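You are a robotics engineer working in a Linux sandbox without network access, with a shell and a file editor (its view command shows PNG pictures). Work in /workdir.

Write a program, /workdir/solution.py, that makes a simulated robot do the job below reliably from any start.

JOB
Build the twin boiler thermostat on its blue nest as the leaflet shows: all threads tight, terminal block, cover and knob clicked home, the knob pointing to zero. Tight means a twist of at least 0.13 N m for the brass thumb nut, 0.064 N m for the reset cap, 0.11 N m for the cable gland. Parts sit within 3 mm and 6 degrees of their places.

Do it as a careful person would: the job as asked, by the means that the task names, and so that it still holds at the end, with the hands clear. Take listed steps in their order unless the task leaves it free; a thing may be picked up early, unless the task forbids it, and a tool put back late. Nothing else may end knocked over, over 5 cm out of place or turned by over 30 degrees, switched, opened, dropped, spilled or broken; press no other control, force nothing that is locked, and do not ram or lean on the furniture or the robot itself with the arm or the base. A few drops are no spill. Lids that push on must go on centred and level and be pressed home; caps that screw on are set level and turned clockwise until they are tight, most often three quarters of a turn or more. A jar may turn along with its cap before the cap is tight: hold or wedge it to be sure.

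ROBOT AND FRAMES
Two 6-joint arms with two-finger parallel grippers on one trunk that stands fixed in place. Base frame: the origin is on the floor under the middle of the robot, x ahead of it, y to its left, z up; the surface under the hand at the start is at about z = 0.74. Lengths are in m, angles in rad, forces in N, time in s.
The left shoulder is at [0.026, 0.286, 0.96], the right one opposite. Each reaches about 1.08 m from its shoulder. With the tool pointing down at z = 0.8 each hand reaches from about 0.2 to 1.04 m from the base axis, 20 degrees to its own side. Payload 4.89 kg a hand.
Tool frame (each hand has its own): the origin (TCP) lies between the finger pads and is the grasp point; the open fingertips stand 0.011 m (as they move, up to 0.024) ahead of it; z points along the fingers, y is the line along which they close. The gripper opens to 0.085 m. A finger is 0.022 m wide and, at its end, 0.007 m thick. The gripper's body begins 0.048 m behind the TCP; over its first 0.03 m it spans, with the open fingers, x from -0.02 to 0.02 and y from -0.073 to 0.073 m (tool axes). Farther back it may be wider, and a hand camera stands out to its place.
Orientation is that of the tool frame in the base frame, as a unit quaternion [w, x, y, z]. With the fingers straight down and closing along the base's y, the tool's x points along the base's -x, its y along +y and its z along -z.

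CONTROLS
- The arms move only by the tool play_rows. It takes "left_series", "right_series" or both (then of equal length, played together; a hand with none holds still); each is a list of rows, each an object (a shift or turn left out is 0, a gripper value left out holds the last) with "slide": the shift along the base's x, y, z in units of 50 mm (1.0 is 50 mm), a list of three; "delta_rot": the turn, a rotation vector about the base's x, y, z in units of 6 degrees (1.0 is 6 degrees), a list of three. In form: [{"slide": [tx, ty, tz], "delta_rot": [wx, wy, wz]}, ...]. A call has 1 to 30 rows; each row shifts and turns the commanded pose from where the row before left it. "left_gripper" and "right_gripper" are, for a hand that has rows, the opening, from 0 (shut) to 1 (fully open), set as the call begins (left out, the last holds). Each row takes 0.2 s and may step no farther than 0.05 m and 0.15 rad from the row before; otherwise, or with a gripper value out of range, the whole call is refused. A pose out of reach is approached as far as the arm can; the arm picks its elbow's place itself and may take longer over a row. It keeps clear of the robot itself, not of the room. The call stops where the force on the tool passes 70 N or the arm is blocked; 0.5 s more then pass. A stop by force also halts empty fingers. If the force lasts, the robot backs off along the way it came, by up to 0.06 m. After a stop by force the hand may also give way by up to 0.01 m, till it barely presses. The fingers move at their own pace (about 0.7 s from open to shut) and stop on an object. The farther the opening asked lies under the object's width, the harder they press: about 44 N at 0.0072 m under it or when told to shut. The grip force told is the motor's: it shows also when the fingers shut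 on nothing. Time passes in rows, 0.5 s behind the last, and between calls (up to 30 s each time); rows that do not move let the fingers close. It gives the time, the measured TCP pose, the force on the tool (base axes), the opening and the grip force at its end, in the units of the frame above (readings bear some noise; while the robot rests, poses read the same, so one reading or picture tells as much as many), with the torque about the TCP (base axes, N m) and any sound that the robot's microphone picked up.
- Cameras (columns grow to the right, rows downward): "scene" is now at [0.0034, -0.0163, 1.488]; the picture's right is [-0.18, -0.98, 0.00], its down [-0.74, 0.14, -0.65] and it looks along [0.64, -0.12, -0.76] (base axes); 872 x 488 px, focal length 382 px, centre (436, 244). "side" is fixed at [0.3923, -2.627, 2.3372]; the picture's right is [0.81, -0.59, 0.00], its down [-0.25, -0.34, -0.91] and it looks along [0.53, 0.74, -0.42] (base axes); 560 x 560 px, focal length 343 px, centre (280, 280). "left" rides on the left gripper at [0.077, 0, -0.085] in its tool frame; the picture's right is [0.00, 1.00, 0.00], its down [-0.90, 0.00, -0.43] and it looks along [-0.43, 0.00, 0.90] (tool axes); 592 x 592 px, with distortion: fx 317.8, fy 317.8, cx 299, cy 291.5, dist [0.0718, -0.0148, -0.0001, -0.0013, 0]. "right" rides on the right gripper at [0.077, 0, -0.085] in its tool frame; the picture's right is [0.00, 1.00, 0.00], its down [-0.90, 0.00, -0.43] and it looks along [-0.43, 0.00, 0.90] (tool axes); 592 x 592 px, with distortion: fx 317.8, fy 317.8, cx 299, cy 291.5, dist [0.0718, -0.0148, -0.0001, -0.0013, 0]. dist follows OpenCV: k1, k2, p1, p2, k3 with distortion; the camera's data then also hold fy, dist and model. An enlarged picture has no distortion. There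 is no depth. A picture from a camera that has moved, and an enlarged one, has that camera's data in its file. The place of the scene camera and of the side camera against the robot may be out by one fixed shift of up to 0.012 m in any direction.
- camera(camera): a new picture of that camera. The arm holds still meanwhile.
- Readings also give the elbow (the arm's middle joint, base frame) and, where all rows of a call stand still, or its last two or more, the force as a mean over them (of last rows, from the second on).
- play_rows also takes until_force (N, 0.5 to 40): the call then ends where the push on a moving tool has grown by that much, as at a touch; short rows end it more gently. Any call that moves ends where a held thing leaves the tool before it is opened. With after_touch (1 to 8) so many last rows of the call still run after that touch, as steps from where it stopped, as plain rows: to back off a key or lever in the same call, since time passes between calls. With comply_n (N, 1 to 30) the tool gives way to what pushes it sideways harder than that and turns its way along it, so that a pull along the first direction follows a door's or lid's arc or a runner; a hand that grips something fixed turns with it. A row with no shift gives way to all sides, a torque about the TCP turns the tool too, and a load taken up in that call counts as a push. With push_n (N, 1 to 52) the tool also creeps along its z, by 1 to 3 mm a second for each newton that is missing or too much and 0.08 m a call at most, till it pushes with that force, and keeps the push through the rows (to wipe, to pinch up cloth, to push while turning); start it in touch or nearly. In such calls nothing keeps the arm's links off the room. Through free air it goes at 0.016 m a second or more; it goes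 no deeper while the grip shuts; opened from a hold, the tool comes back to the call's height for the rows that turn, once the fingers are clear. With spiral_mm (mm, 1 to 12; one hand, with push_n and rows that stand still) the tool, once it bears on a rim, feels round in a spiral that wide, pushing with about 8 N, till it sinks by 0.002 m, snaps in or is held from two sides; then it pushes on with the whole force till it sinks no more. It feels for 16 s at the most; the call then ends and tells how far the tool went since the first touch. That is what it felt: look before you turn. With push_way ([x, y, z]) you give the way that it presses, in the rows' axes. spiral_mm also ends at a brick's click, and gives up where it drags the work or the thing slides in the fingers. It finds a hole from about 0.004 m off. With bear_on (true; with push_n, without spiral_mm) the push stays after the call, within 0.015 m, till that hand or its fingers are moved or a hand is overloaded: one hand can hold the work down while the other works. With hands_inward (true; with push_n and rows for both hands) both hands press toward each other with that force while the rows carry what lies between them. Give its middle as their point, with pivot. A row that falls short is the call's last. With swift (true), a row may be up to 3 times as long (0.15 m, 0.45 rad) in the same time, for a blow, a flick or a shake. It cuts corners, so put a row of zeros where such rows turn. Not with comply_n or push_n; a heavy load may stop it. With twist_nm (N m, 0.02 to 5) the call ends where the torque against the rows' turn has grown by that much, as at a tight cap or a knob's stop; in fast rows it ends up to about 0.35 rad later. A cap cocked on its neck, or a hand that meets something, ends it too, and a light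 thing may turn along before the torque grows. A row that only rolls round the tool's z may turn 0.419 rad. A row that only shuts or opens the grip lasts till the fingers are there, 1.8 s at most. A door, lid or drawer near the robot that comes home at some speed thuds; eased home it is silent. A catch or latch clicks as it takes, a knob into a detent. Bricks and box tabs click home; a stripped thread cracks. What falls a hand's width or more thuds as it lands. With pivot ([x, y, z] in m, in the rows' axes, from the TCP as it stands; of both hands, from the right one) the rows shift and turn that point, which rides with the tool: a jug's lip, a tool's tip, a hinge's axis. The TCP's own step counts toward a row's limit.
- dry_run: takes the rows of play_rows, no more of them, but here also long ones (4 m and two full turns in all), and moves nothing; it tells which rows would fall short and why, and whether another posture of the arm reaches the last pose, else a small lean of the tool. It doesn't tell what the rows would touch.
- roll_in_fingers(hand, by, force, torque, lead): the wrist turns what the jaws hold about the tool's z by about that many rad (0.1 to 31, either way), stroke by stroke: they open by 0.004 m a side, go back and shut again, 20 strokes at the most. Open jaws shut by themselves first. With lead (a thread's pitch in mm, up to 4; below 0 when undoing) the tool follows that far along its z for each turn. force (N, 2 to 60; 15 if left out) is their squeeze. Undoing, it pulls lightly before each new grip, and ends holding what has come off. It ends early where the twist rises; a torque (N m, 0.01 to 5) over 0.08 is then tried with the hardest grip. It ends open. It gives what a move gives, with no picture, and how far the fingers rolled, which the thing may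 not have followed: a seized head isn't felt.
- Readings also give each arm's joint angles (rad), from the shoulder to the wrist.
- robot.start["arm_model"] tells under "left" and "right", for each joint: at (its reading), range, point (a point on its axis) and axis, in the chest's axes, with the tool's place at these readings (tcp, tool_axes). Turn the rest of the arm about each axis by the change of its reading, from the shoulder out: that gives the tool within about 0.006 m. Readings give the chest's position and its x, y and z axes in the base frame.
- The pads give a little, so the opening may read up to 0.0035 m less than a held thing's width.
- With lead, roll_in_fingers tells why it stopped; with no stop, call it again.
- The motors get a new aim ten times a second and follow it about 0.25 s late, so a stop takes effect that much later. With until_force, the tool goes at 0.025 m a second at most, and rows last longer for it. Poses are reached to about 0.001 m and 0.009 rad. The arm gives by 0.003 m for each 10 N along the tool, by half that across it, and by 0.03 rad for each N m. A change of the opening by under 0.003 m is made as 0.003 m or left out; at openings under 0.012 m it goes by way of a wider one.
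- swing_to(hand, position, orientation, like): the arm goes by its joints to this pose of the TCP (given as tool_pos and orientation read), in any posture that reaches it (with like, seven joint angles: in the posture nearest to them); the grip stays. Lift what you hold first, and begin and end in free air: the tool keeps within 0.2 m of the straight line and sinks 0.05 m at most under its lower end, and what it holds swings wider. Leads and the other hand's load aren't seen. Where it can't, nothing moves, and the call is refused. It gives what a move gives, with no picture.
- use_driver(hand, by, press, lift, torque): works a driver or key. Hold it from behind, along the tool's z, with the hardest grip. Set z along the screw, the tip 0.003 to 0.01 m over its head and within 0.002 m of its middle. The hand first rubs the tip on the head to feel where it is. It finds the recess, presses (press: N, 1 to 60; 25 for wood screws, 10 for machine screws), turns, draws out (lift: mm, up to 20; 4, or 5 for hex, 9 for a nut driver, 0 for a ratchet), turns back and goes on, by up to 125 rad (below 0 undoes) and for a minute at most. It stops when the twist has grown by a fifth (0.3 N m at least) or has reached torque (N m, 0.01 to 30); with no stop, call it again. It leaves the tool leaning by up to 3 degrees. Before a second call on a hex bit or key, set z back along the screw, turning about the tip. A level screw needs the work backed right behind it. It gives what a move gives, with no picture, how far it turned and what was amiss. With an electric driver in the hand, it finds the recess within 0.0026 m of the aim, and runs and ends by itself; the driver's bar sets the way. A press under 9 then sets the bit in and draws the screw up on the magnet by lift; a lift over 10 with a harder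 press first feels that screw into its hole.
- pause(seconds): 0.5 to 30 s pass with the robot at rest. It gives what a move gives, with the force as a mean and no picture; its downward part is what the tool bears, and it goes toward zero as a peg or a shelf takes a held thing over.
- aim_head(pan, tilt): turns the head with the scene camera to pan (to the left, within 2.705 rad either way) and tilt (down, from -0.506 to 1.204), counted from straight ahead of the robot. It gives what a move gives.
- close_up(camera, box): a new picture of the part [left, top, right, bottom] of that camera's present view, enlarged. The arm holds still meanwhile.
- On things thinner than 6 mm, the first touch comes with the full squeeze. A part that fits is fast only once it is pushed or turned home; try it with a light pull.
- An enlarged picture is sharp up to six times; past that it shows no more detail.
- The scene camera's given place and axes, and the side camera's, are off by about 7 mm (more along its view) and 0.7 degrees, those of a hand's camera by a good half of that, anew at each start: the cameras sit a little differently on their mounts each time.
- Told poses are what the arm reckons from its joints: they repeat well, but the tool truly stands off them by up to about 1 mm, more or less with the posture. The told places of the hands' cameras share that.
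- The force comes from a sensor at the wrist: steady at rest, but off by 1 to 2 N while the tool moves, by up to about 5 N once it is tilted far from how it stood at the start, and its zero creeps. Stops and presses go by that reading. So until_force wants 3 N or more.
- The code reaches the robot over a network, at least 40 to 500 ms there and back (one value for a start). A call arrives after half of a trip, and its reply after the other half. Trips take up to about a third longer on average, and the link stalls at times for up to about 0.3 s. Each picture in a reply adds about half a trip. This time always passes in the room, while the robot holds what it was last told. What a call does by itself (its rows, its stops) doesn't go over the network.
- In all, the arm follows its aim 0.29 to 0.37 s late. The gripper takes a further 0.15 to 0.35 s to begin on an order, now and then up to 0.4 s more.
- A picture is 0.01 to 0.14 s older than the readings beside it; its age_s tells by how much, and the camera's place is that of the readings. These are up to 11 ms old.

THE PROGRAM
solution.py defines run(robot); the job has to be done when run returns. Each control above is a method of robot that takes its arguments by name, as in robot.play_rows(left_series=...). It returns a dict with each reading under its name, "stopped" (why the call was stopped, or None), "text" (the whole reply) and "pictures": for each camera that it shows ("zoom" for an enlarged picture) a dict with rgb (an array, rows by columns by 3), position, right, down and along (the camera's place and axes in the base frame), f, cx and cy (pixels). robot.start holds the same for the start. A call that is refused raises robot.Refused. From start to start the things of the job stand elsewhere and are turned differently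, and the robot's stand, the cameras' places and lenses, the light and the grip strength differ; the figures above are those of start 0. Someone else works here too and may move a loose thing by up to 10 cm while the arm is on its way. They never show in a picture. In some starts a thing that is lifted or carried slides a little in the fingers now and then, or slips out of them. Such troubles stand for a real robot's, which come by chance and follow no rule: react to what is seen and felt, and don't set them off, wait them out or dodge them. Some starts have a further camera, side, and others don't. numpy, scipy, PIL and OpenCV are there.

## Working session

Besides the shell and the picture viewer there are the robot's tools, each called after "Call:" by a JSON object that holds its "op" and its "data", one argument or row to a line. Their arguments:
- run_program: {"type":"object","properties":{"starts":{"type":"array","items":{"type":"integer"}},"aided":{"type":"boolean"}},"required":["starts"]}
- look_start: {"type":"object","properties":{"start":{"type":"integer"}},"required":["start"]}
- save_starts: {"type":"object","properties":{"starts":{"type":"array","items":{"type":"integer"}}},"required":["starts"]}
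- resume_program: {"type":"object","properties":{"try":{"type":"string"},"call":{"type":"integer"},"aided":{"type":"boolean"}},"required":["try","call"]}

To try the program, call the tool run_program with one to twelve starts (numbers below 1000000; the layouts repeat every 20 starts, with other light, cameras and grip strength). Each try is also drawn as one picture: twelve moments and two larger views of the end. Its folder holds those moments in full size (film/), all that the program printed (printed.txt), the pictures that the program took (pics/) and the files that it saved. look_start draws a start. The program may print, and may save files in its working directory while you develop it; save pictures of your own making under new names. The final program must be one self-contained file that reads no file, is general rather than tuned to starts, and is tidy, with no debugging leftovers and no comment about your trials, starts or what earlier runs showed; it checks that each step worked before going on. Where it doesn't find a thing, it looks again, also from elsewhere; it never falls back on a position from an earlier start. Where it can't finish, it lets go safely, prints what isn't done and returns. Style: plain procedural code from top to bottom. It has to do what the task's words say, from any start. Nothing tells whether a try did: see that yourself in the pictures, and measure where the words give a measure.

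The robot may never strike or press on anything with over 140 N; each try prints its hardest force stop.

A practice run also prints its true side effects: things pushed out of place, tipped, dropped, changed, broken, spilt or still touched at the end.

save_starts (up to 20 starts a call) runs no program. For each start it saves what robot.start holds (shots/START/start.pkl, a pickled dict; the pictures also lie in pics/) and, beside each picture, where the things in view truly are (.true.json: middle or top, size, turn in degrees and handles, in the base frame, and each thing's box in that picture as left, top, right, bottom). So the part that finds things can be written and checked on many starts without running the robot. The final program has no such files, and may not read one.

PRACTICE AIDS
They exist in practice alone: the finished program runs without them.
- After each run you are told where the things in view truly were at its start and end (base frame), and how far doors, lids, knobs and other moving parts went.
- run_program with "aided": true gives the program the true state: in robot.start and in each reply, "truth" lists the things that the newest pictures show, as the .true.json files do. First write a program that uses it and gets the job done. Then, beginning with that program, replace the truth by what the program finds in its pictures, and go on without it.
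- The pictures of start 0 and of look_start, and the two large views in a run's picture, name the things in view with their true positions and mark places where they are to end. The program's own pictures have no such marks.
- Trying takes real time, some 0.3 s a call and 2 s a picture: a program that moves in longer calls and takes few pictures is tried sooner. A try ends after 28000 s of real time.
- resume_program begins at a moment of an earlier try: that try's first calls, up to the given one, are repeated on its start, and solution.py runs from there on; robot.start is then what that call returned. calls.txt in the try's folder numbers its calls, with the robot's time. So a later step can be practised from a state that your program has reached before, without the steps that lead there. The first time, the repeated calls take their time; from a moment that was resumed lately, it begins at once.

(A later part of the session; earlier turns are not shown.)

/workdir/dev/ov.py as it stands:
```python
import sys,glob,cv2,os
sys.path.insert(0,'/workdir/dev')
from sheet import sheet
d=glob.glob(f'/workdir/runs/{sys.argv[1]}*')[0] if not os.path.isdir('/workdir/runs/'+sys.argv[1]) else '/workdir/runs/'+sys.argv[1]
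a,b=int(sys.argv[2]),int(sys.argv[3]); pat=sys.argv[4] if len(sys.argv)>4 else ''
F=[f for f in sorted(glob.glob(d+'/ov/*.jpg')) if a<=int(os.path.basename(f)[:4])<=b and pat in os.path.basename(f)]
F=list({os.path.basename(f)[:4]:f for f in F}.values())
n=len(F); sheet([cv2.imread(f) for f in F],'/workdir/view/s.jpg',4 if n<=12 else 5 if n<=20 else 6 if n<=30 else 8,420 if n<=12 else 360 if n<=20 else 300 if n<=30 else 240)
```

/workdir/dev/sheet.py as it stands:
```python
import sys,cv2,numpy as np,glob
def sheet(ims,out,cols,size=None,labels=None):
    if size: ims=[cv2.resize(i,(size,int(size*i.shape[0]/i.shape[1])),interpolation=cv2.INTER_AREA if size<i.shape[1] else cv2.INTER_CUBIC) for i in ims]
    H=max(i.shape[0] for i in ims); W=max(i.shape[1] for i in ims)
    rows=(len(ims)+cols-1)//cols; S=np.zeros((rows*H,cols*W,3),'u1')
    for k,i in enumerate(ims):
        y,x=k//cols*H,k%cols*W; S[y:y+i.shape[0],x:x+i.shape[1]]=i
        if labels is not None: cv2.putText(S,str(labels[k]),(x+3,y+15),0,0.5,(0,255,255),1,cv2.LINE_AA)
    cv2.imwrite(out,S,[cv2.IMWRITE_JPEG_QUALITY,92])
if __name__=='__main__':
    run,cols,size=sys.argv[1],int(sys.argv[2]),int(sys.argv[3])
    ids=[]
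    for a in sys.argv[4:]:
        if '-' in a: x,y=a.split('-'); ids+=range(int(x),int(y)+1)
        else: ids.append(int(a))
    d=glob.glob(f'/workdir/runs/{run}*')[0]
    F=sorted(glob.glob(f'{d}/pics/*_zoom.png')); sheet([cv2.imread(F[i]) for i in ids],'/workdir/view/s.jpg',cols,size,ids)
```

View /workdir/view/s.jpg

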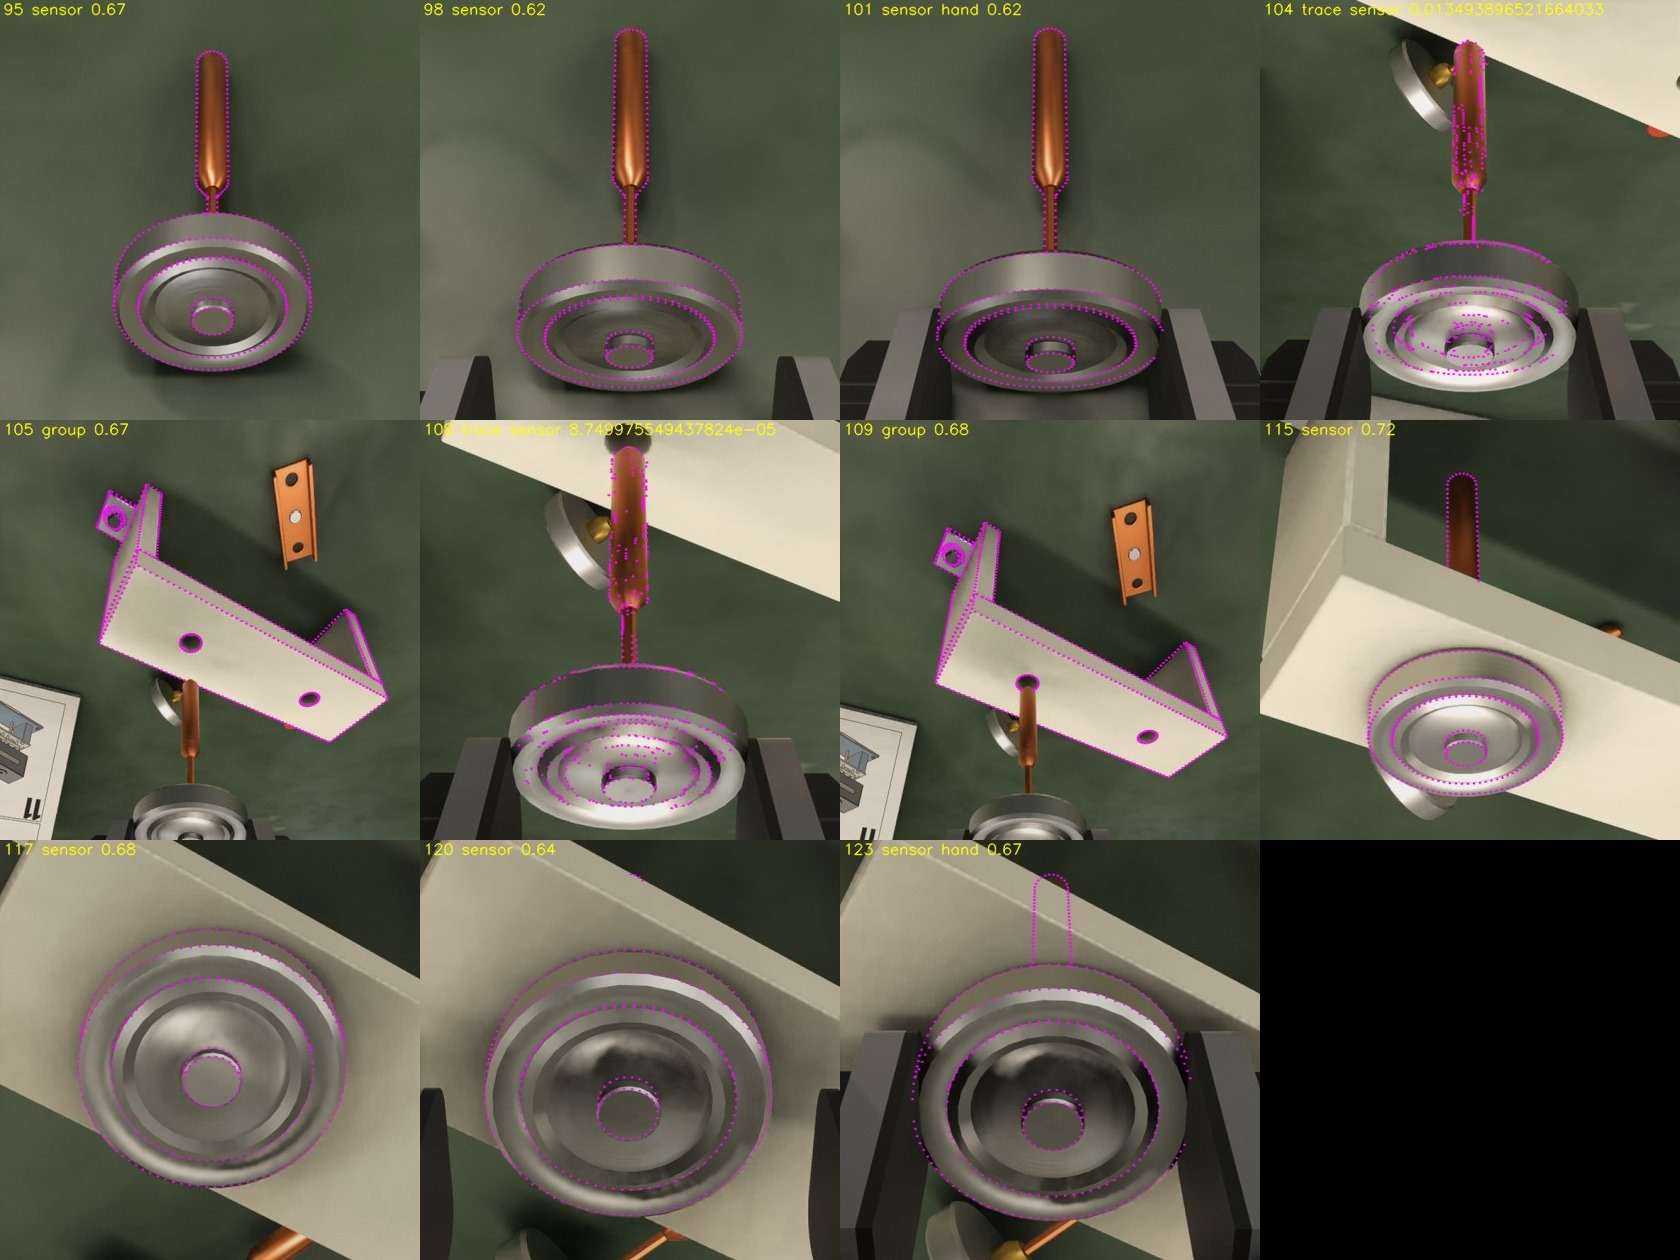

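```bash
cd /workdir; for s in 43 52; do echo "=== $s"; grep -v 'search' runs/014_start$s/printed.txt | cut -c1-170 | head -92; done
```

```text
=== 43
calibrate left 13 0.50 [-5.13  0.49  8.69] [-0.3   0.31  0.07]
calibrate right 15 0.59 [ 3.65 -0.91 -4.88] [-0.26  0.14 -0.09]
[51 t82 r215] surveyed True missing [] rss 252 nest [ 0.62 -0.05  0.74] -90.0
  [51 t82 r220] sensor [33. -1. 46.] up[0.12 0.02 0.99] right w36 z66.1 7>0 way1.0 to rack 3s
  [72 t142 r281] chassis [-235. -125.   43.] up[0. 0. 1.] right w42 z6.5 0>0 way1.0 to SEAT 0s
      insert chassis True h[0.59] off[0.07 0.23] calls1
  [93 t169 r318] sensor [-200.   80.   43.] up[ 0.01 -0.    1.  ] right w36 z68.1 1>0 way1.0 to SEAT 1s
      insert sensor True h[-1.09] off[0.06 0.3 ] calls1
  [114 t200 r351] sensor [-187.  -38.   11.] up[ 0.97 -0.11  0.23] right w36 z67.4 2>1 way1.0 to [370.  20.  12.] up[0.97 0.   0.23] 5s
  [133 t232 r383] sensor [370.  19.  12.] up[ 0.98 -0.11  0.19] right w36 z70.9 49>30 way1.0 to rack 4s
  [154 t267 r416] sensor [-201.   81.   43.] up[0. 0. 1.] right w36 z67.1 0>0 way1.0 to SEAT 1s
      insert sensor True h[-0.51] off[0.14 0.28] calls1
  [175 t298 r463] deck [ 28. -86.  15.] up[0.   0.01 1.  ] right w48 z8.7 30>30 way1.0 to [370.  20.  16.] up[0. 0. 1.] 10s
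  [194 t334 r509] deck [370.  19.  15.] up[-0.  0.  1.] right w48 z2.0 0>0 way1.0 to SEAT 0s
      insert deck True h[0.34] off[ 0.15 -0.36] calls1
  [215 t361 r549] deck [-123.  145.   15.] up[ 0. -0.  1.] right w48 z3.5 0>0 way1.0 to SEAT 0s
      insert deck True h[0.42] off[0.02 0.25] calls1
  [236 t389 r583] pin [-394.   13.   10.] up[0. 0. 1.] left w12 z15.3 0>0 way1.0 to SEAT 1s
      insert pin True h[-0.14] off[-0.12 -0.12] calls1
  [258 t421 r614] pin [-205.  163.   10.] up[ 0.01 -0.    1.  ] left w12 z15.3 1>0 way1.0 to SEAT 1s
      insert pin True h[0.44] off[0.4  0.25] calls1
  [279 t449 r640] blade [-302.  211.    4.] up[ 0.01 -0.04  1.  ] left w17 z3.7 2>0 way1.0 to SEAT 1s
      insert blade True h[0.26] off[ 0.12 -0.27] calls1
  [300 t480 r673] blade [-375. -161.    4.] up[-0.   -0.03  1.  ] left w17 z2.7 2>0 way1.0 to SEAT 0s
      insert blade True h[0.22] off[-0.14  0.  ] calls1
  [321 t507 r708] spring [ -9. 191.   7.] up[-0.01 -0.01  1.  ] left w10 z8.8 1>0 way1.0 to SEAT 1s
      insert spring True h[0.3] off[ 0.14 -0.42] calls1
  [342 t534 r746] spring [186. -70.   7.] up[ 0.   -0.02  1.  ] left w10 z8.8 1>0 way1.0 to SEAT 1s
      insert spring True h[1.11] off[ 0.49 -0.17] calls1
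  [363 t562 r779] terminal [222.  45.   8.] up[-0.  0.  1.] right w40 z6.6 0>0 way1.0 to SEAT 1s
    [371 t578 r790] TAKE FAILED terminal lost
    [371 t578 r790] LOOK FOR terminal [221.  45.   8.] 
    [379 t592 r803] -> [156.  68.   8.] up[-0.02  0.    1.  ]
  [379 t592 r810] terminal [156.  68.   8.] up[-0.02  0.    1.  ] right w16 z4.6 1>0 way1.0 to [ 140. -120.    8.] up[0. 0. 1.] 7s
  [398 t627 r838] terminal [ 140. -120.    8.] up[-0.  0.  1.] right w40 z6.6 0>0 way1.0 to SEAT 0s
      insert terminal True h[1.27] off[-0.4  -0.13] calls1
  [420 t659 r900] bridge [ 260. -103.   27.] up[-0.01 -0.    1.  ] right w31 z1.8 1>0 way1.0 to SEAT 1s
      insert bridge True h[0.37] off[ 0.48 -0.54] calls1
  [441 t688 r949] nut [ 391. -172.    5.] up[-0.04 -0.02  1.  ] right w20 z3.7 3>0 way1.0 to SEAT 0s
      insert nut True h[6.23] off[-0.25  0.48] calls1
      tighten nut 0.214 calls7
      screw nut True turned 5.99
  [494 t801 r1203] nut [133. 147.   5.] up[0. 0. 1.] right w20 z2.2 0>0 way1.0 to SEAT 0s
      insert nut True h[6.02] off[0.09 0.33] calls1
      tighten nut 0.219 calls9
      screw nut True turned 5.99
  [553 t922 r1494] cover [268. 146.  29.] up[-0.  1. -0.] right w71 z35.6 45>45 way1.0 to [370.  90.  88.] up[1. 0. 0.] 7s
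  [572 t959 r1533] cover [371.  91.  88.] up[1. 0. 0.] right w58 z63.1 45>45 way1.0 to [370.  90.  38.] up[0. 0. 1.] 6s
    [574 t970 r1540] TAKE FAILED cover lost
    [574 t970 r1540] LOOK FOR cover [371.  91.  88.] 
    [591 t1011 r1584] -> [378. 111.  29.] up[ 0.  1. -0.]
  [591 t1011 r1590] cover [378. 111.  29.] up[ 0.  1. -0.] right w71 z35.6 45>45 way1.0 to [370.  90.  88.] up[1. 0. 0.] 7s
  [611 t1054 r1637] cover [369.  90.  88.] up[1. 0. 0.] right w58 z63.1 45>45 way1.0 to [370.  90.  38.] up[0. 0. 1.] 6s
    [613 t1066 r1646] TAKE FAILED cover lost
    [613 t1066 r1646] LOOK FOR cover [369.  90.  88.] 
      stock: knob was [502.  18.  11.] up[-0. -0.  1.] now False
    [622 t1085 r1670] -> [456.  11.  38.] up[ 0.05  0.01 -1.  ]
    [622 t1085 r1670] LOOK FOR knob [502.  18.  11.] 
    [630 t1110 r1691] -> [521.  34.  11.] up[-0. -0.  1.]
  [630 t1110 r1697] cover [456.  11.  38.] up[ 0.05  0.01 -1.  ] right w58 z7.9 42>45 way1.0 to [370.  90.  88.] up[1. 0. 0.] 6s
      in hand cover slide 0.9 scores [0.26 0.34] d[-0.13 -0.2  -0.26] r[-0.05  0.29 -0.2 ] n596 gap58.0
  [650 t1150 r1741] cover [369.  89.  88.] up[ 1.  0. -0.] right w58 z63.1 45>45 way1.0 to [370.  90.  38.] up[0. 0. 1.] 7s
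  [669 t1185 r1775] cover [370.  89.  38.] up[-0.  0.  1.] right w58 z51.0 0>0 way1.0 to SEAT 0s
      insert cover True h[1.65] off[-0.21  0.83] calls1
  [691 t1220 r1824] gland [380. -80.  12.] up[ 1.   -0.02 -0.01] right w23 z11.1 46>45 way1.0 to gland ring 2s
  [712 t1252 r1850] gland [ 325. -124.   19.] up[ 0.01 -0.    1.  ] right w23 z11.3 0>0 way1.0 to SEAT 0s
      insert gland False h[6.64, 6.74] off[-1.75  1.34] calls2
      insert gland False h[6.56] off[-0.41  1.79] calls2
    [743 t1311 r1987] PUT FAILED gland held
    [743 t1311 r1987] SET ASIDE gland gap22.4
      insert gland True h[-2.18, -2.08] off[-1.1  -0.17] calls2
  [757 t1331 r2010] gland [ 325. -126.   19.] up[-0. -0.  1.] right w23 z11.3 0>0 way1.0 to SEAT 0s
      insert gland False h[6.47, 6.37] off[1.39 1.25] calls2
      insert gland False h[6.72, 7.02] off[ 0.46 -0.85] calls2
    [788 t1379 r2112] PUT FAILED gland held
    [788 t1379 r2112] SET ASIDE gland gap23.2
      in hand gland slide 2.18 scores [0.56 0.45] d[ 0.74  0.29 -0.97] r[ 0.09  4.63 -0.08] n550 gap23.2
      insert gland True h[-0.51, -0.61] off[-1.46  1.61] calls2
  [802 t1400 r2135] gland [ 324. -125.   19.] up[-0.   -0.01  1.  ] right w23 z11.3 0>0 way1.0 to SEAT 0s
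      insert gland False h[13.21, 13.81] off[0.86 0.81] calls2
      insert gland True h[-6.66, -69.56] off[1.03 0.11] calls2
      tighten gland 0.010 calls12
      tighten gland 0.000 calls12
      tighten gland 0.020 calls12
      tighten gland 0.020 calls12
      tighten gland 0.012 calls12
      screw gland False turned 6.80
    [927 t1664 r2439] PUT FAILED gland held
    [927 t1664 r2439] SET ASIDE gland gap23.2
      in hand gland slide 6.61 scores [0.56 0.26] d[ 0.85  0.47 -6.49] r[ 0.02 -1.14  0.12] n594 gap23.2
      insert gland True h[5.75, 0.65] off[-2.31  1.56] calls2
  [941 t1688 r2458] gland [ 324. -125.   19.] up[-0.   -0.01  1.  ] right w23 z11.3 0>0 way1.0 to SEAT 0s
=== 52
calibrate left 8 0.54 [-0.05  4.33 -3.93] [-0.46  0.09 -0.17]
calibrate right 15 0.55 [4.23 0.84 1.49] [-0.08 -0.09 -0.23]
[45 t100 r210] surveyed True missing [] rss 234 nest [ 0.62 -0.47  0.74] -135.0
  [45 t100 r211] chassis [-267. -129.   41.] up[ 0.06 -0.01  1.  ] right w42 z6.5 4>0 way1.0 to SEAT 1s
      insert chassis True h[0.24] off[-0.04  0.17] calls1
  [66 t170 r291] sensor [-465.    7.   11.] up[ 0.97 -0.12  0.2 ] right w36 z68.1 15>1 way1.0 to [320. 220.  12.] up[0.97 0.   0.23] 4s
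  [87 t217 r331] sensor [320. 218.  12.] up[ 0.9  -0.37  0.22] right w36 z67.7 63>15 way1.0 to rack 4s
    [89 t225 r336] TAKE FAILED sensor lost
    [89 t225 r336] LOOK FOR sensor [320. 218.  12.] 
    [105 t270 r373] -> [321. 216.  11.] up[ 0.97 -0.13  0.21]
  [105 t270 r379] sensor [321. 216.  11.] up[ 0.97 -0.13  0.21] right w36 z67.7 63>15 way1.0 to rack 6s
  [126 t318 r421] sensor [-200.   79.   43.] up[0. 0. 1.] right w36 z68.1 0>0 way1.0 to SEAT 1s
      insert sensor True h[-0.28] off[1.11 0.73] calls1
  [147 t353 r470] sensor [-411.  243.   14.] up[0.98 0.14 0.17] right w36 z72.1 37>45 way1.0 to rack 5s
    [149 t363 r479] TAKE FAILED sensor lost
    [149 t363 r479] LOOK FOR sensor [-411.  243.   14.] 
    [161 t406 r523] -> [-412.  248.   11.] up[ 0.97 -0.03  0.24]
  [161 t406 r526] sensor [-412.  248.   11.] up[ 0.97 -0.03  0.24] right w36 z72.1 34>45 way1.0 to rack 3s
  [182 t447 r560] sensor [-201.   81.   43.] up[-0.02 -0.    1.  ] right w36 z68.1 1>0 way1.0 to SEAT 1s
    [184 t451 r563] TAKE FAILED sensor replan
  [184 t451 r564] sensor [-201.   79.   43.] up[0.   0.01 1.  ] right w36 z68.1 0>0 way1.0 to SEAT 1s
      insert sensor True h[-0.24] off[0.38 0.1 ] calls1
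  [205 t486 r595] deck [-61. -83.  15.] up[-0.  0.  1.] right w48 z2.0 0>0 way1.0 to SEAT 1s
      insert deck True h[0.92] off[-0.25  0.6 ] calls1
  [226 t522 r630] deck [-335.  139.   15.] up[-0.  0.  1.] right w48 z2.0 0>0 way1.0 to SEAT 0s
    [233 t536 r639] TAKE FAILED deck lost
    [233 t536 r639] LOOK FOR deck [-337.  138.   16.] 
    [238 t553 r652] -> [-273.  187.   16.] up[-0.    0.01  1.  ]
  [238 t553 r652] deck [-273.  187.   16.] up[-0.    0.01  1.  ] right w48 z2.0 0>0 way1.0 to SEAT 0s
      insert deck True h[0.19] off[ 0.14 -0.3 ] calls1
  [259 t590 r701] pin [-341.   70.   10.] up[0. 0. 1.] right w12 z15.3 0>0 way1.0 to SEAT 1s
      insert pin True h[-0.24] off[0.25 0.08] calls1
  [280 t625 r740] pin [-111.  -72.   10.] up[-0. -0.  1.] right w12 z15.3 0>0 way1.0 to SEAT 1s
      insert pin True h[-0.11] off[-0.59  0.66] calls1
  [301 t661 r775] blade [-437. -149.    5.] up[ 0.   -0.12  0.99] right w17 z3.7 7>0 way1.0 to SEAT 1s
      insert blade True h[-0.59] off[ 0.54 -0.46] calls1
  [322 t697 r808] blade [-173.  -10.    4.] up[-0. -0.  1.] right w17 z2.7 0>0 way1.0 to SEAT 0s
      insert blade True h[0.17] off[-0.14  0.25] calls1
  [343 t730 r848] spring [  82. -109.    7.] up[-0.    0.02  1.  ] right w10 z8.8 1>0 way1.0 to SEAT 1s
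      insert spring True h[0.13] off[ 0.6  -0.37] calls1
  [364 t762 r904] spring [208. 152.   7.] up[-0.  0.  1.] right w10 z8.8 0>0 way1.0 to SEAT 1s
      insert spring True h[0.64] off[0.18 0.03] calls1
  [385 t796 r955] terminal [225.  67.   8.] up[-0.  0.  1.] right w40 z6.6 0>0 way1.0 to SEAT 0s
      insert terminal True h[1.81] off[0.46 0.63] calls1
  [407 t838 r1006] bridge [-108.  125.   18.] up[ 0.   -0.01  1.  ] right w31 z2.8 1>0 way1.0 to SEAT 1s
      insert bridge True h[0.17] off[0.04 0.38] calls1
  [428 t875 r1061] nut [ 59. 130.   5.] up[0. 0. 1.] right w20 z3.7 0>0 way1.0 to SEAT 0s
      insert nut True h[5.99] off[-0.04 -0.07] calls1
      tighten nut 0.210 calls8
      screw nut True turned 6.01
  [482 t1003 r1338] nut [ 160. -141.    5.] up[-0.05  0.05  1.  ] right w20 z3.7 4>0 way1.0 to SEAT 0s
      insert nut True h[6.28] off[-0.06  0.23] calls1
      tighten nut 0.190 calls5
      screw nut True turned 6.01
  [533 t1127 r1579] cover [440.  77.  29.] up[-0.  1.  0.] right w71 z35.6 45>45 way1.0 to [460. 200.  88.] up[1. 0. 0.] 7s
  [552 t1167 r1626] cover [461. 200.  88.] up[ 1. -0.  0.] right w58 z63.1 45>45 way1.0 to [210. 150.  38.] up[0. 0. 1.] 6s
  [579 t1226 r1687] cover [211. 150.  39.] up[-0. -0.  1.] right w58 z51.0 0>0 way1.0 to SEAT 0s
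      insert cover True h[1.32] off[-0.08 -0.02] calls1
  [601 t1271 r1752] gland [  3. 100.  11.] up[ 0.5  -0.87 -0.01] right w23 z20.5 15>14 way1.0 to [210. 150.  13.] up[ 1.    0.   -0.02] 2s
  [628 t1326 r1794] gland [207. 150.  12.] up[ 0.5  -0.87 -0.02] right w23 z11.1 46>45 way1.0 to gland ring 2s
  [649 t1364 r1825] gland [ 324. -125.   19.] up[ 0.02 -0.02  1.  ] right w23 z11.3 1>0 way1.0 to SEAT 0s
      insert gland False h[5.92, 6.12] off[ 0.24 -0.11] calls2
      insert gland False h[6.47, 6.37] off[1.95 1.27] calls2
    [680 t1434 r1965] PUT FAILED gland held
    [680 t1434 r1965] SET ASIDE gland gap22.4
      in hand gland slide 17.02 scores [0.5  0.26] d[ 5.73 -0.09  3.55] r[-0.01 50.24 -0.01] n584 gap22.4
    [684 t1443 r2004] PUT FAILED gland held
    [686 t1448 r2009] LOOK FOR gland [340. 140.  43.] tumbled
    [694 t1466 r2025] -> [338. 128.  29.] up[ 0.78 -0.63 -0.  ]
  [694 t1466 r2028] gland [338. 128.  29.] up[ 0.78 -0.63 -0.  ] right w23 z12.5 45>45 way1.0 to [340. 140.  15.] up[0. 0. 1.] 2s
    [706 t1494 r2070] PUT FAILED gland held
    [706 t1494 r2070] SET ASIDE gland gap22.8
    [708 t1498 r2086] PUT FAILED gland held
    [712 t1510 r2098] LOOK FOR gland [459. 210.  12.] tumbled
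    [720 t1526 r2113] -> [459. 227.  12.] up[ 0.97  0.24 -0.03]
  [720 t1526 r2115] gland [459. 227.  12.] up[ 0.97  0.24 -0.03] right w23 z17.2 32>60 way1.0 to gland ring 2s
    [720 t1526 r2115] TAKE FAILED gland replan
  [720 t1526 r2117] gland [459. 227.  12.] up[ 0.97  0.24 -0.03] right w23 z17.2 32>60 way1.0 to gland ring 2s
    [720 t1526 r2117] TAKE FAILED gland replan
  [720 t1526 r2119] gland [459. 227.  12.] up[ 0.97  0.24 -0.03] right w23 z19.1 2>1 way1.0 to [340. 140.  13.] up[ 1.    0.   -0.02] 2s
    [732 t1558 r2146] PUT FAILED gland held
    [732 t1558 r2146] SET ASIDE gland gap22.4
      in hand gland slide None scores [0.19 0.21] d[0. 0. 0.] r[-0. -0. -0.] n566 gap22.4
    [738 t1567 r2159] PUT FAILED gland held
    [742 t1578 r2169] LOOK FOR gland [459. 194.  10.] tumbled
    [750 t1597 r2186] -> [460. 194.  12.] up[ 0.97  0.26 -0.03]
  [750 t1597 r2188] gland [460. 194.  12.] up[ 0.97  0.26 -0.03] right w23 z11.1 47>45 way1.0 to [340. 140.  15.] up[0. 0. 1.] 2s
    [750 t1597 r2188] TAKE FAILED gland replan
  [750 t1597 r2190] gland [460. 194.  12.] up[ 0.97  0.26 -0.03] right w23 z11.1 47>45 way1.0 to [340. 140.  15.] up[0. 0. 1.] 2s
    [750 t1597 r2190] TAKE FAILED gland replan
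  [750 t1597 r2193] gland [460. 194.  12.] up[ 0.97  0.26 -0.03] right w23 z19.1 2>1 way1.0 to [340. 140.  13.] up[ 1.    0.   -0.02] 2s
    [763 t1632 r2222] PUT FAILED gland held
```

```bash
cd /workdir; grep -v '      pic' runs/014_start43/log.txt | cut -c1-260 | awk '/^  \[712 /{p=1} p{print} /^    \[743 /{exit}' | sed -n '10,60p'; echo ......;  grep -v '      pic' runs/014_start43/log.txt | cut -c1-260 | awk '/^  \[757 /{p=1} p{print} /tighten/{if(p)exit}' | grep -v -e 'fit gland' -e 'in hand' | sed -n '8,75p'
```

```text
      fit gland in hand v1 d[0.09 0.85 0.06] r[ 0.01 -0.07 -0.  ] s0.78 at [-0.54  0.35 20.35]
    #721 1264.5 play_rows {'right_series': 7} -> [ 323.52 -124.27  109.93] F[ 1.4 -0.2 -1.2] Tz-0.020 gap22.4 g47 e[-0.09  0.03 -0.02][-0.03 -0.05  0.27] 
    #722 1266.9 play_rows {'right_series': 8} -> [ 65.32  -0.77 206.53] F[ 0.8 -1.  -0.5] Tz-0.010 gap22.4 g48 e[-0.45  0.39  0.42][-0.34  0.03  0.14] 
      in hand gland slide 0.03 scores [0.68 0.68] d[0. 0. 0.] r[ 0.  0. -0.] n594 gap22.4
      group v1 d[ 0.23 -0.    0.02] r[-0.01  0.01 -0.05] s0.60
    #725 1269.0 play_rows {'right_series': 2} -> [ 66.71   0.24 202.15] F[0.7 0.6 1.3] Tz0.000 gap22.4 g48 e[-0.04 -0.65  0.44][-0.19  0.06 -0.06] 
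    #726 1270.5 play_rows {'right_series': 4, 'until_force': 6.0} -> [ 65.81  -0.66 186.95] F[0.8 0.  0. ] Tz0.010 gap22.4 g48 e[-0.53 -0.79  0.27][ 0.07  0.11 -0.26] 
      in hand gland slide 0.04 scores [0.45 0.71] d[0. 0. 0.] r[ 0.  0. -0.] n594 gap22.4
      group v2 d[0.26 0.06 0.03] r[-0.01  0.02 -0.06] s0.59
    #729 1272.5 play_rows {'right_series': 1} -> [ 64.91   0.5  186.97] F[ 0.6  0.5 -0.8] Tz0.010 gap22.4 g48 e[ 0.11 -0.09  0.12][-0.25  0.17  0.02] 
    #730 1273.9 play_rows {'right_series': 6, 'until_force': 8} -> [ 64.01   0.3  182.77] F[0.3 1.1 0.8] Tz0.030 gap22.4 g49 e[ 0.55  1.51 13.76][-0.58  0.36  0.41]! {'stopped': 'stopped in row 4 (right hand): the force on the tool changed by as much as was as
    #731 1291.2 play_rows {'right_series': 3, 'push_n': 10, 'spiral_mm': 4, 'push_way': [0, 0, -1]} -> [ 64.11  -2.2  182.87] F[ 3.1 -0.2  8. ] Tz0.020 gap22.4 g48 e[-2.5 -0.1  0.1][ 0.09 -0.68 -1.27]! {'the right tool went since the first touch': '[-0.0022, 0
       | right joints allow a turn about the tool's z of: [2.967, -2.967] / the right tool went since the first touch: [-0.0022, 0.0002, 0.0002]
      insert gland False h[6.64, 6.74] off[-1.75  1.34] calls2
    #732 1293.2 play_rows {'right_series': 6} -> [ 64.21  -3.4  237.77] F[ 1.4 -0.1 -0.6] Tz0.010 gap22.4 g48 e[-1.2 -0.1 -4.2][0. 0. 0.] 
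    #733 1294.5 play_rows {'right_series': 2} -> [ 65.71   0.1  206.27] F[ 1.4  0.4 -0.1] Tz-0.010 gap22.4 g48 e[-0.69 -0.14 -4.03][-0.22  0.11  0.22] 
      in hand gland slide 0.14 scores [0.69 0.68] d[0. 0. 0.] r[ 0.  0. -0.] n594 gap22.4
      group v1 d[0.34 0.11 0.02] r[-0.01  0.01 -0.05] s0.59
    #736 1296.6 play_rows {'right_series': 2} -> [ 65.63   0.08 202.28] F[0.9 0.2 0.6] Tz0.020 gap22.4 g48 e[-0.55 -0.2  -3.87][0.05 0.15 0.02] 
    #737 1298.2 play_rows {'right_series': 4, 'until_force': 6.0} -> [ 65.13  -0.62 186.68] F[1.1 0.3 0.9] Tz0.010 gap22.4 g48 e[-1.11  0.23 -4.31][-0.15  0.24  0.29] 
      in hand gland slide 0.14 scores [0.44 0.71] d[0. 0. 0.] r[ 0.  0. -0.] n594 gap22.4
      group v2 d[0.37 0.24 0.03] r[-0.02  0.02 -0.07] s0.57
    #740 1300.4 play_rows {'right_series': 1} -> [ 65.33   0.78 186.89] F[ 0.9 -0.5  0.4] Tz0.000 gap22.4 g48 e[-0.3   0.32 -4.55][ 0.19 -0.29  0.11] 
    #741 1302.0 play_rows {'right_series': 6, 'until_force': 8} -> [ 64.23  -0.12 182.69] F[2.  3.  0.6] Tz0.010 gap22.4 g48 e[-0.39  1.51  9.01][-0.12 -0.21 -0.07]! {'stopped': 'stopped in row 5 (right hand): the force on the tool changed by as much as was as
    #742 1308.9 play_rows {'right_series': 3, 'push_n': 10, 'spiral_mm': 4, 'push_way': [0, 0, -1]} -> [ 63.23  -0.42 182.69] F[ 1.2 -0.6  0.4] Tz0.000 gap22.4 g47 e[-0.3  1.   0. ][-0.34 -0.04 -0.23]! {'stopped': 'stopped in row 3 (right hand): it sank and be
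       | right joints allow a turn about the tool's z of: [2.967, -2.967] / the right tool went since the first touch: [-0.0003, 0.001, 0.0001] / stopped in row 3 (right hand): it sank and bears again, or is held from two sides; the commanded pose is now the m
      insert gland False h[6.56] off[-0.41  1.79] calls2
    #743 1310.8 play_rows {'right_series': 6} -> [ 63.13  -0.82 242.39] F[ 0.9 -0.1 -0.6] Tz0.010 gap22.4 g47 e[-0.4  0.1  0.6][-0.1  -0.13  0.  ] 
    [743 t1311 r1987] PUT FAILED gland held
......
    #767 1344.7 play_rows {'right_series': 8} -> [ 64.57   0.27 206.33] F[ 0.6 -0.2  0.3] Tz0.000 gap23.2 g47 e[-0.46  0.23 -0.65][ 0.05 -0.08  0.24] 
      group v1 d[-0.35  0.61  0.01] r[-0.03  0.   -0.09] s0.58
    #770 1346.7 play_rows {'right_series': 2} -> [ 65.13   0.26 202.91] F[ 1.2  0.  -0.3] Tz0.000 gap23.2 g48 e[-0.15 -0.3  -0.57][ 0.01 -0.35  0.21] 
    #771 1348.3 play_rows {'right_series': 4, 'until_force': 6.0} -> [ 64.93  -0.74 188.01] F[1.2 0.2 0.5] Tz0.030 gap23.2 g48 e[-0.83 -0.62 -0.39][ 0.01 -0.04  0.17] 
      group v2 d[-0.29  0.64  0.03] r[-0.06  0.01 -0.09] s0.57
    #774 1350.3 play_rows {'right_series': 1} -> [ 64.39   0.17 187.82] F[0.9 0.4 0.3] Tz0.000 gap23.2 g48 e[-0.67 -0.44 -0.42][0.04 0.26 0.15] 
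    #775 1351.9 play_rows {'right_series': 6, 'until_force': 8} -> [ 64.09   0.37 183.32] F[1.4 0.6 1.2] Tz0.010 gap23.2 g48 e[-0.31  0.03 13.04][-0.1   0.08  0.12]! {'stopped': 'stopped in row 5 (right hand): the force on the tool changed by as much as was as
    #776 1358.4 play_rows {'right_series': 3, 'push_n': 10, 'spiral_mm': 4, 'push_way': [0, 0, -1]} -> [ 63.09   1.27 183.22] F[-0.5 -1.3  1.7] Tz-0.010 gap23.2 g48 e[ 0.9  1.  -0.1][-0.23 -0.03 -0.57]! {'stopped': 'stopped in row 3 (right hand): it sank and b
       | right joints allow a turn about the tool's z of: [2.967, -2.967] / the right tool went since the first touch: [0.0006, 0.001, 0.0001] / stopped in row 3 (right hand): it sank and bears again, or is held from two sides; the commanded pose is now the me
      insert gland False h[6.47, 6.37] off[1.39 1.25] calls2
    #777 1360.3 play_rows {'right_series': 6} -> [ 62.29   0.97 241.92] F[ 1.  -0.9 -0.7] Tz-0.030 gap23.2 g48 e[-0.3  0.8 -0.4][-0.13  0.1  -0.  ] 
    #778 1361.5 play_rows {'right_series': 2} -> [ 65.39   0.77 206.82] F[0.5 0.2 0.3] Tz-0.010 gap23.2 g47 e[ 0.17  0.65 -0.4 ][-0.21 -0.06 -0.23] 
      group v1 d[-0.2   0.09  0.02] r[-0.02  0.01  0.14] s0.62
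    #781 1363.6 play_rows {'right_series': 2} -> [ 65.42  -0.32 203.42] F[0.3 0.3 0.5] Tz0.000 gap23.2 g47 e[-0.25  0.37  0.18][-0.22  0.25 -0.14] 
    #782 1365.2 play_rows {'right_series': 4, 'until_force': 6.0} -> [ 64.32  -0.02 187.82] F[ 0.8 -0.2 -0.3] Tz0.000 gap23.2 g48 e[-0.38  1.19  0.15][-0.29  0.2  -0.04] 
      group v2 d[-0.12  0.19  0.02] r[-0.03  0.01  0.14] s0.61
    #785 1367.2 play_rows {'right_series': 1} -> [ 65.56   0.36 187.97] F[ 0.4 -0.3  0.3] Tz0.000 gap23.2 g48 e[-0.21  0.65  0.27][-0.36  0.14  0.06] 
    #786 1368.6 play_rows {'right_series': 6, 'until_force': 8} -> [ 64.36   0.16 183.57] F[ 0.8  2.7 -0.1] Tz0.000 gap23.2 g48 e[-0.23  1.32 14.  ][-0.75 -0.07  0.27]! {'stopped': 'stopped in row 3 (right hand): the force on the tool changed by as much as was
    #787 1377.1 play_rows {'right_series': 3, 'push_n': 10, 'spiral_mm': 4, 'push_way': [0, 0, -1]} -> [ 66.36   0.46 183.87] F[ 0.3  2.4 -0.6] Tz-0.020 gap23.2 g48 e[ 0.3 -2.   0.3][ 1.17 -0.08 -0.58]! {'stopped': 'stopped in row 3 (right hand): it sank and b
       | right joints allow a turn about the tool's z of: [2.967, -2.967] / the right tool went since the first touch: [0.0002, -0.0019, 0.0003] / stopped in row 3 (right hand): it sank and bears again, or is held from two sides; the commanded pose is now the 
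      insert gland False h[6.72, 7.02] off[ 0.46 -0.85] calls2
    #788 1379.1 play_rows {'right_series': 6} -> [ 67.36   0.36 243.17] F[ 0.8 -0.4 -0.5] Tz0.000 gap23.2 g48 e[-0.1 -1.   0.2][0.11 0.01 0.  ] 
    [788 t1379 r2112] PUT FAILED gland held
    [788 t1379 r2112] SET ASIDE gland gap23.2
    #789 1380.0 play_rows {'right_series': 1, 'right_gripper': 0.0} -> [ 67.26   0.36 242.77] F[ 0.6 -0.4 -0.7] Tz0.010 gap23.2 g48 e[-0.1 -0.9 -0.2][0.11 0.01 0.  ] 
    #790 1383.5 play_rows {'right_series': 8} -> [ 324.96 -125.04  112.57] F[ 1.3  0.2 -0.6] Tz0.000 gap23.2 g48 e[-0.27 -0.51 -0.45][0.21 0.03 0.12] 
      group v1 d[-0.03  0.52 -0.01] r[-0.    0.   -0.09] s0.72
    #793 1385.5 play_rows {'right_series': 3} -> [ 325.47 -125.5    64.73] F[0.6 0.  0.4] Tz0.000 gap23.2 g48 e[ 0.06 -1.07 -0.57][ 0.11 -0.08 -0.27] 
    #794 1386.9 play_rows {'right_series': 3, 'until_force': 6.0} -> [ 324.07 -125.4    49.73] F[ 1.1 -0.7 -0.6] Tz0.000 gap23.2 g48 e[ 0.5  -0.22 -0.69][ 0.03 -0.08 -0.09] 
      group v2 d[ 0.14  0.64 -0.02] r[-0.   0.  -0.3] s0.67
    #797 1388.5 play_rows {'right_series': 1} -> [ 325.15 -125.35   49.92] F[ 1.4 -0.1 -0.3] Tz0.000 gap23.2 g48 e[ 0.82 -0.58 -0.6 ][-0.06 -0.08  0.3 ] 
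    #798 1390.3 play_rows {'right_series': 6, 'until_force': 8} -> [ 324.65 -126.25   41.32] F[ 2.   0.2 -0.1] Tz-0.010 gap23.2 g48 e[ 0.24 -0.45  8.39][-0.13 -0.08  0.09]! {'stopped': 'stopped in row 6 (right hand): the force on the tool changed by as much as
    #799 1396.2 play_rows {'right_series': 3, 'push_n': 10, 'spiral_mm': 4, 'push_way': [0, 0, -1]} -> [ 322.95 -127.45   41.22] F[ 1.1 -0.7 -1.2] Tz-0.010 gap23.2 g48 e[-1.2  1.7 -0.1][-0.33 -0.53  0.67]! {'stopped': 'stopped in row 3 (right hand): it sank an
       | right joints allow a turn about the tool's z of: [2.967, -2.967] / the right tool went since the first touch: [-0.0011, 0.0018, 0.0] / stopped in row 3 (right hand): it sank and bears again, or is held from two sides; the commanded pose is now the mea
      insert gland True h[-0.51, -0.61] off[-1.46  1.61] calls2
    #800 1397.9 play_rows {'right_series': 1, 'right_gripper': 0.339} -> [ 322.95 -127.45   41.22] F[ 0.9 -0.6 -1.2] Tz-0.020 gap28.8 g0 e[0. 0. 0.][-0.01 -0.11  0.  ] 
    #801 1400.1 play_rows {'right_series': 7} -> [ 321.05 -133.85  111.52] F[ 1.4 -0.5 -0.6] Tz0.000 gap28.8 g0 e[-0.28  0.11  0.59][-0.01 -0.11  0.  ] 
      stayed gland True d[-0.57  0.59 -0.01] r[-0.15  0.38 -0.  ] []
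CHECKPOINT call 802 t 1400.10
  [802 t1400 r2135] gland [ 324. -125.   19.] up[-0.   -0.01  1.  ] right w23 z11.3 0>0 way1.0 to SEAT 0s
    #803 1401.8 play_rows {'right_series': 2, 'right_gripper': 0.339} -> [ 323.5  -124.53   99.18] F[-0.1  0.2  0.8] Tz0.010 gap28.8 g0 e[ 0.08  0.16 -0.14][-0.06 -0.24  0.05] 
    #805 1403.1 play_rows {'right_series': 1} -> [ 323.35 -125.     90.41] F[ 1.4 -0.4  1.5] Tz0.020 gap28.8 g0 e[-0.38  0.48  0.37][-0.07  0.16  0.11] 
    #806 1405.4 play_rows {'right_series': 8, 'until_force': 6.0} -> [ 324.45 -124.6    55.41] F[ 0.8  0.4 -0.2] Tz0.000 gap28.4 g0 e[-0.2  -0.2   0.89][-0.02  0.09  0.16] 
    #808 1407.3 play_rows {'right_series': 4, 'until_force': 6.0} -> [ 324.37 -124.77   39.15] F[0.3 0.3 0. ] Tz0.010 gap28.8 g0 e[ 0.01 -0.94  0.19][0.02 0.14 0.21] 
    #809 1408.7 play_rows {'right_series': 1, 'right_gripper': 0.0} -> [ 324.47 -124.77   39.35] F[-0.1 -0.2  0.2] Tz0.010 gap23.2 g48 e[ 0.01 -1.04  0.39][0.01 0.03 0.1 ] 
    #811 1411.1 play_rows {'right_series': 7} -> [ 323.67 -125.09  110.13] F[ 1.6  0.6 -0.1] Tz-0.010 gap23.2 g47 e[-0.29 -0.24  0.99][0.02 0.14 0.21] 
    #812 1413.7 play_rows {'right_series': 8} -> [ 64.47   0.51 205.43] F[ 0.5 -1.  -0.4] Tz0.000 gap23.2 g48 e[-0.29  0.42  0.42][-0.15  0.2  -0.25] 
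      group v1 d[-0.29  0.2  -0.  ] r[0.   0.   0.03] s0.28
    #815 1415.7 play_rows {'right_series': 2} -> [ 65.39   0.73 201.81] F[0.8 0.6 0. ] Tz0.000 gap23.2 g48 e[ 0.23 -0.04  0.23][-0.26  0.27 -0.26] 
    #816 1417.1 play_rows {'right_series': 3, 'until_force': 6.0} -> [ 65.49  -0.37 189.41] F[ 0.6 -0.1  4.6] Tz0.010 gap23.2 g48 e[-0.35 -0.6   2.63][0.23 0.19 0.18] 
      group v2 d[-0.26  0.12  0.01] r[ 0.    0.01 -0.02] s0.29
    #819 1419.1 play_rows {'right_series': 1} -> [ 64.04  -0.15 189.23] F[-1.7  0.6  8.8] Tz0.000 gap23.2 g48 e[-0.75  0.37  4.85][0.26 0.15 0.31] 
    #820 1420.3 play_rows {'right_series': 6, 'until_force': 8} -> [ 63.94  -0.05 189.23] F[0.8 0.9 0.4] Tz0.000 gap23.2 g48 e[-1.04  1.45 25.06][0.4  0.13 0.45]! {'stopped': 'stopped in row 3 (right hand): the force on the tool changed by as much as was asked
    #821 1437.6 play_rows {'right_series': 3, 'push_n': 10, 'spiral_mm': 4, 'push_way': [0, 0, -1]} -> [ 64.04   0.85 189.83] F[1.5 0.4 8.3] Tz0.000 gap23.2 g49 e[ 0.9 -0.1  0.6][-0.41 -0.4  -0.7 ]! {'the right tool went since the first touch': '[0.0005, 0.0, 
       | right joints allow a turn about the tool's z of: [2.967, -2.967] / the right tool went since the first touch: [0.0005, 0.0, 0.0006]
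      insert gland False h[13.21, 13.81] off[0.86 0.81] calls2
    #822 1439.6 play_rows {'right_series': 6} -> [ 63.24   0.15 245.03] F[ 1.   0.8 -0.6] Tz-0.010 gap23.2 g48 e[-0.7  0.8 -3.9][ 0.07  0.36 -0.  ] 
    #823 1440.8 play_rows {'right_series': 2} -> [ 65.44   0.25 205.43] F[1.  0.1 0.3] Tz-0.010 gap23.2 g48 e[-0.95  0.49 -4.47][-0.13  0.3  -0.01] 
      group v1 d[ 1.41 -0.02  0.  ] r[0.   0.01 0.03] s0.25
    #826 1442.8 play_rows {'right_series': 2} -> [ 64.61   2.07 202.46] F[ 0.8  0.4 -0.1] Tz-0.010 gap23.2 g48 e[-0.79  1.03 -4.01][ 0.23  0.3  -0.04] 
    #827 1444.4 play_rows {'right_series': 4, 'until_force': 6.0} -> [ 65.71   2.07 186.86] F[ 0.5  0.  -0.1] Tz0.020 gap23.2 g48 e[-0.64  0.47 -4.16][0.02 0.23 0.39] 
      group v2 d[ 1.61 -0.09 -0.01] r[0.   0.01 0.  ] s0.24
    #830 1446.3 play_rows {'right_series': 1} -> [ 64.74   2.37 186.93] F[-0.3 -0.2 -0.2] Tz0.010 gap23.2 g48 e[-0.38  0.94 -4.22][-0.18  0.16  0.39] 
    #831 1448.2 play_rows {'right_series': 6, 'until_force': 8} -> [ 65.44   1.97 169.33] F[-0.1  0.2  0.3] Tz0.010 gap23.2 g48 e[-0.53  0.72 -3.88][0.18 0.17 0.38] 
    #832 1469.4 play_rows {'right_series': 3, 'push_n': 10, 'spiral_mm': 4, 'push_way': [0, 0, -1]} -> [ 65.34   3.07 106.43] F[1.8 2.7 6.6] Tz0.000 gap23.2 g48 e[  0.57   0.82 -66.78][ 0.2   0.05 -0.88]! {'the right tool went since the first touch': '[0.0006,
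       | right joints allow a turn about the tool's z of: [2.967, -2.967] / the right tool went since the first touch: [0.0006, -0.0002, 0.0]
      insert gland True h[-6.66, -69.56] off[1.03 0.11] calls2
    #833 1472.3 play_rows {'right_series': 7, 'twist_nm': 0.09} -> [ 66.74   3.27 106.63] F[ 1.9 -0.9  6.9] Tz0.010 gap23.2 g48 e[ 0.2 -1.4  0.2][ 0.15 -0.38  0.88] 
```

```bash
cd /workdir; python3 dev/ov.py 014_start43 713 830
```

```text
(no output)
```

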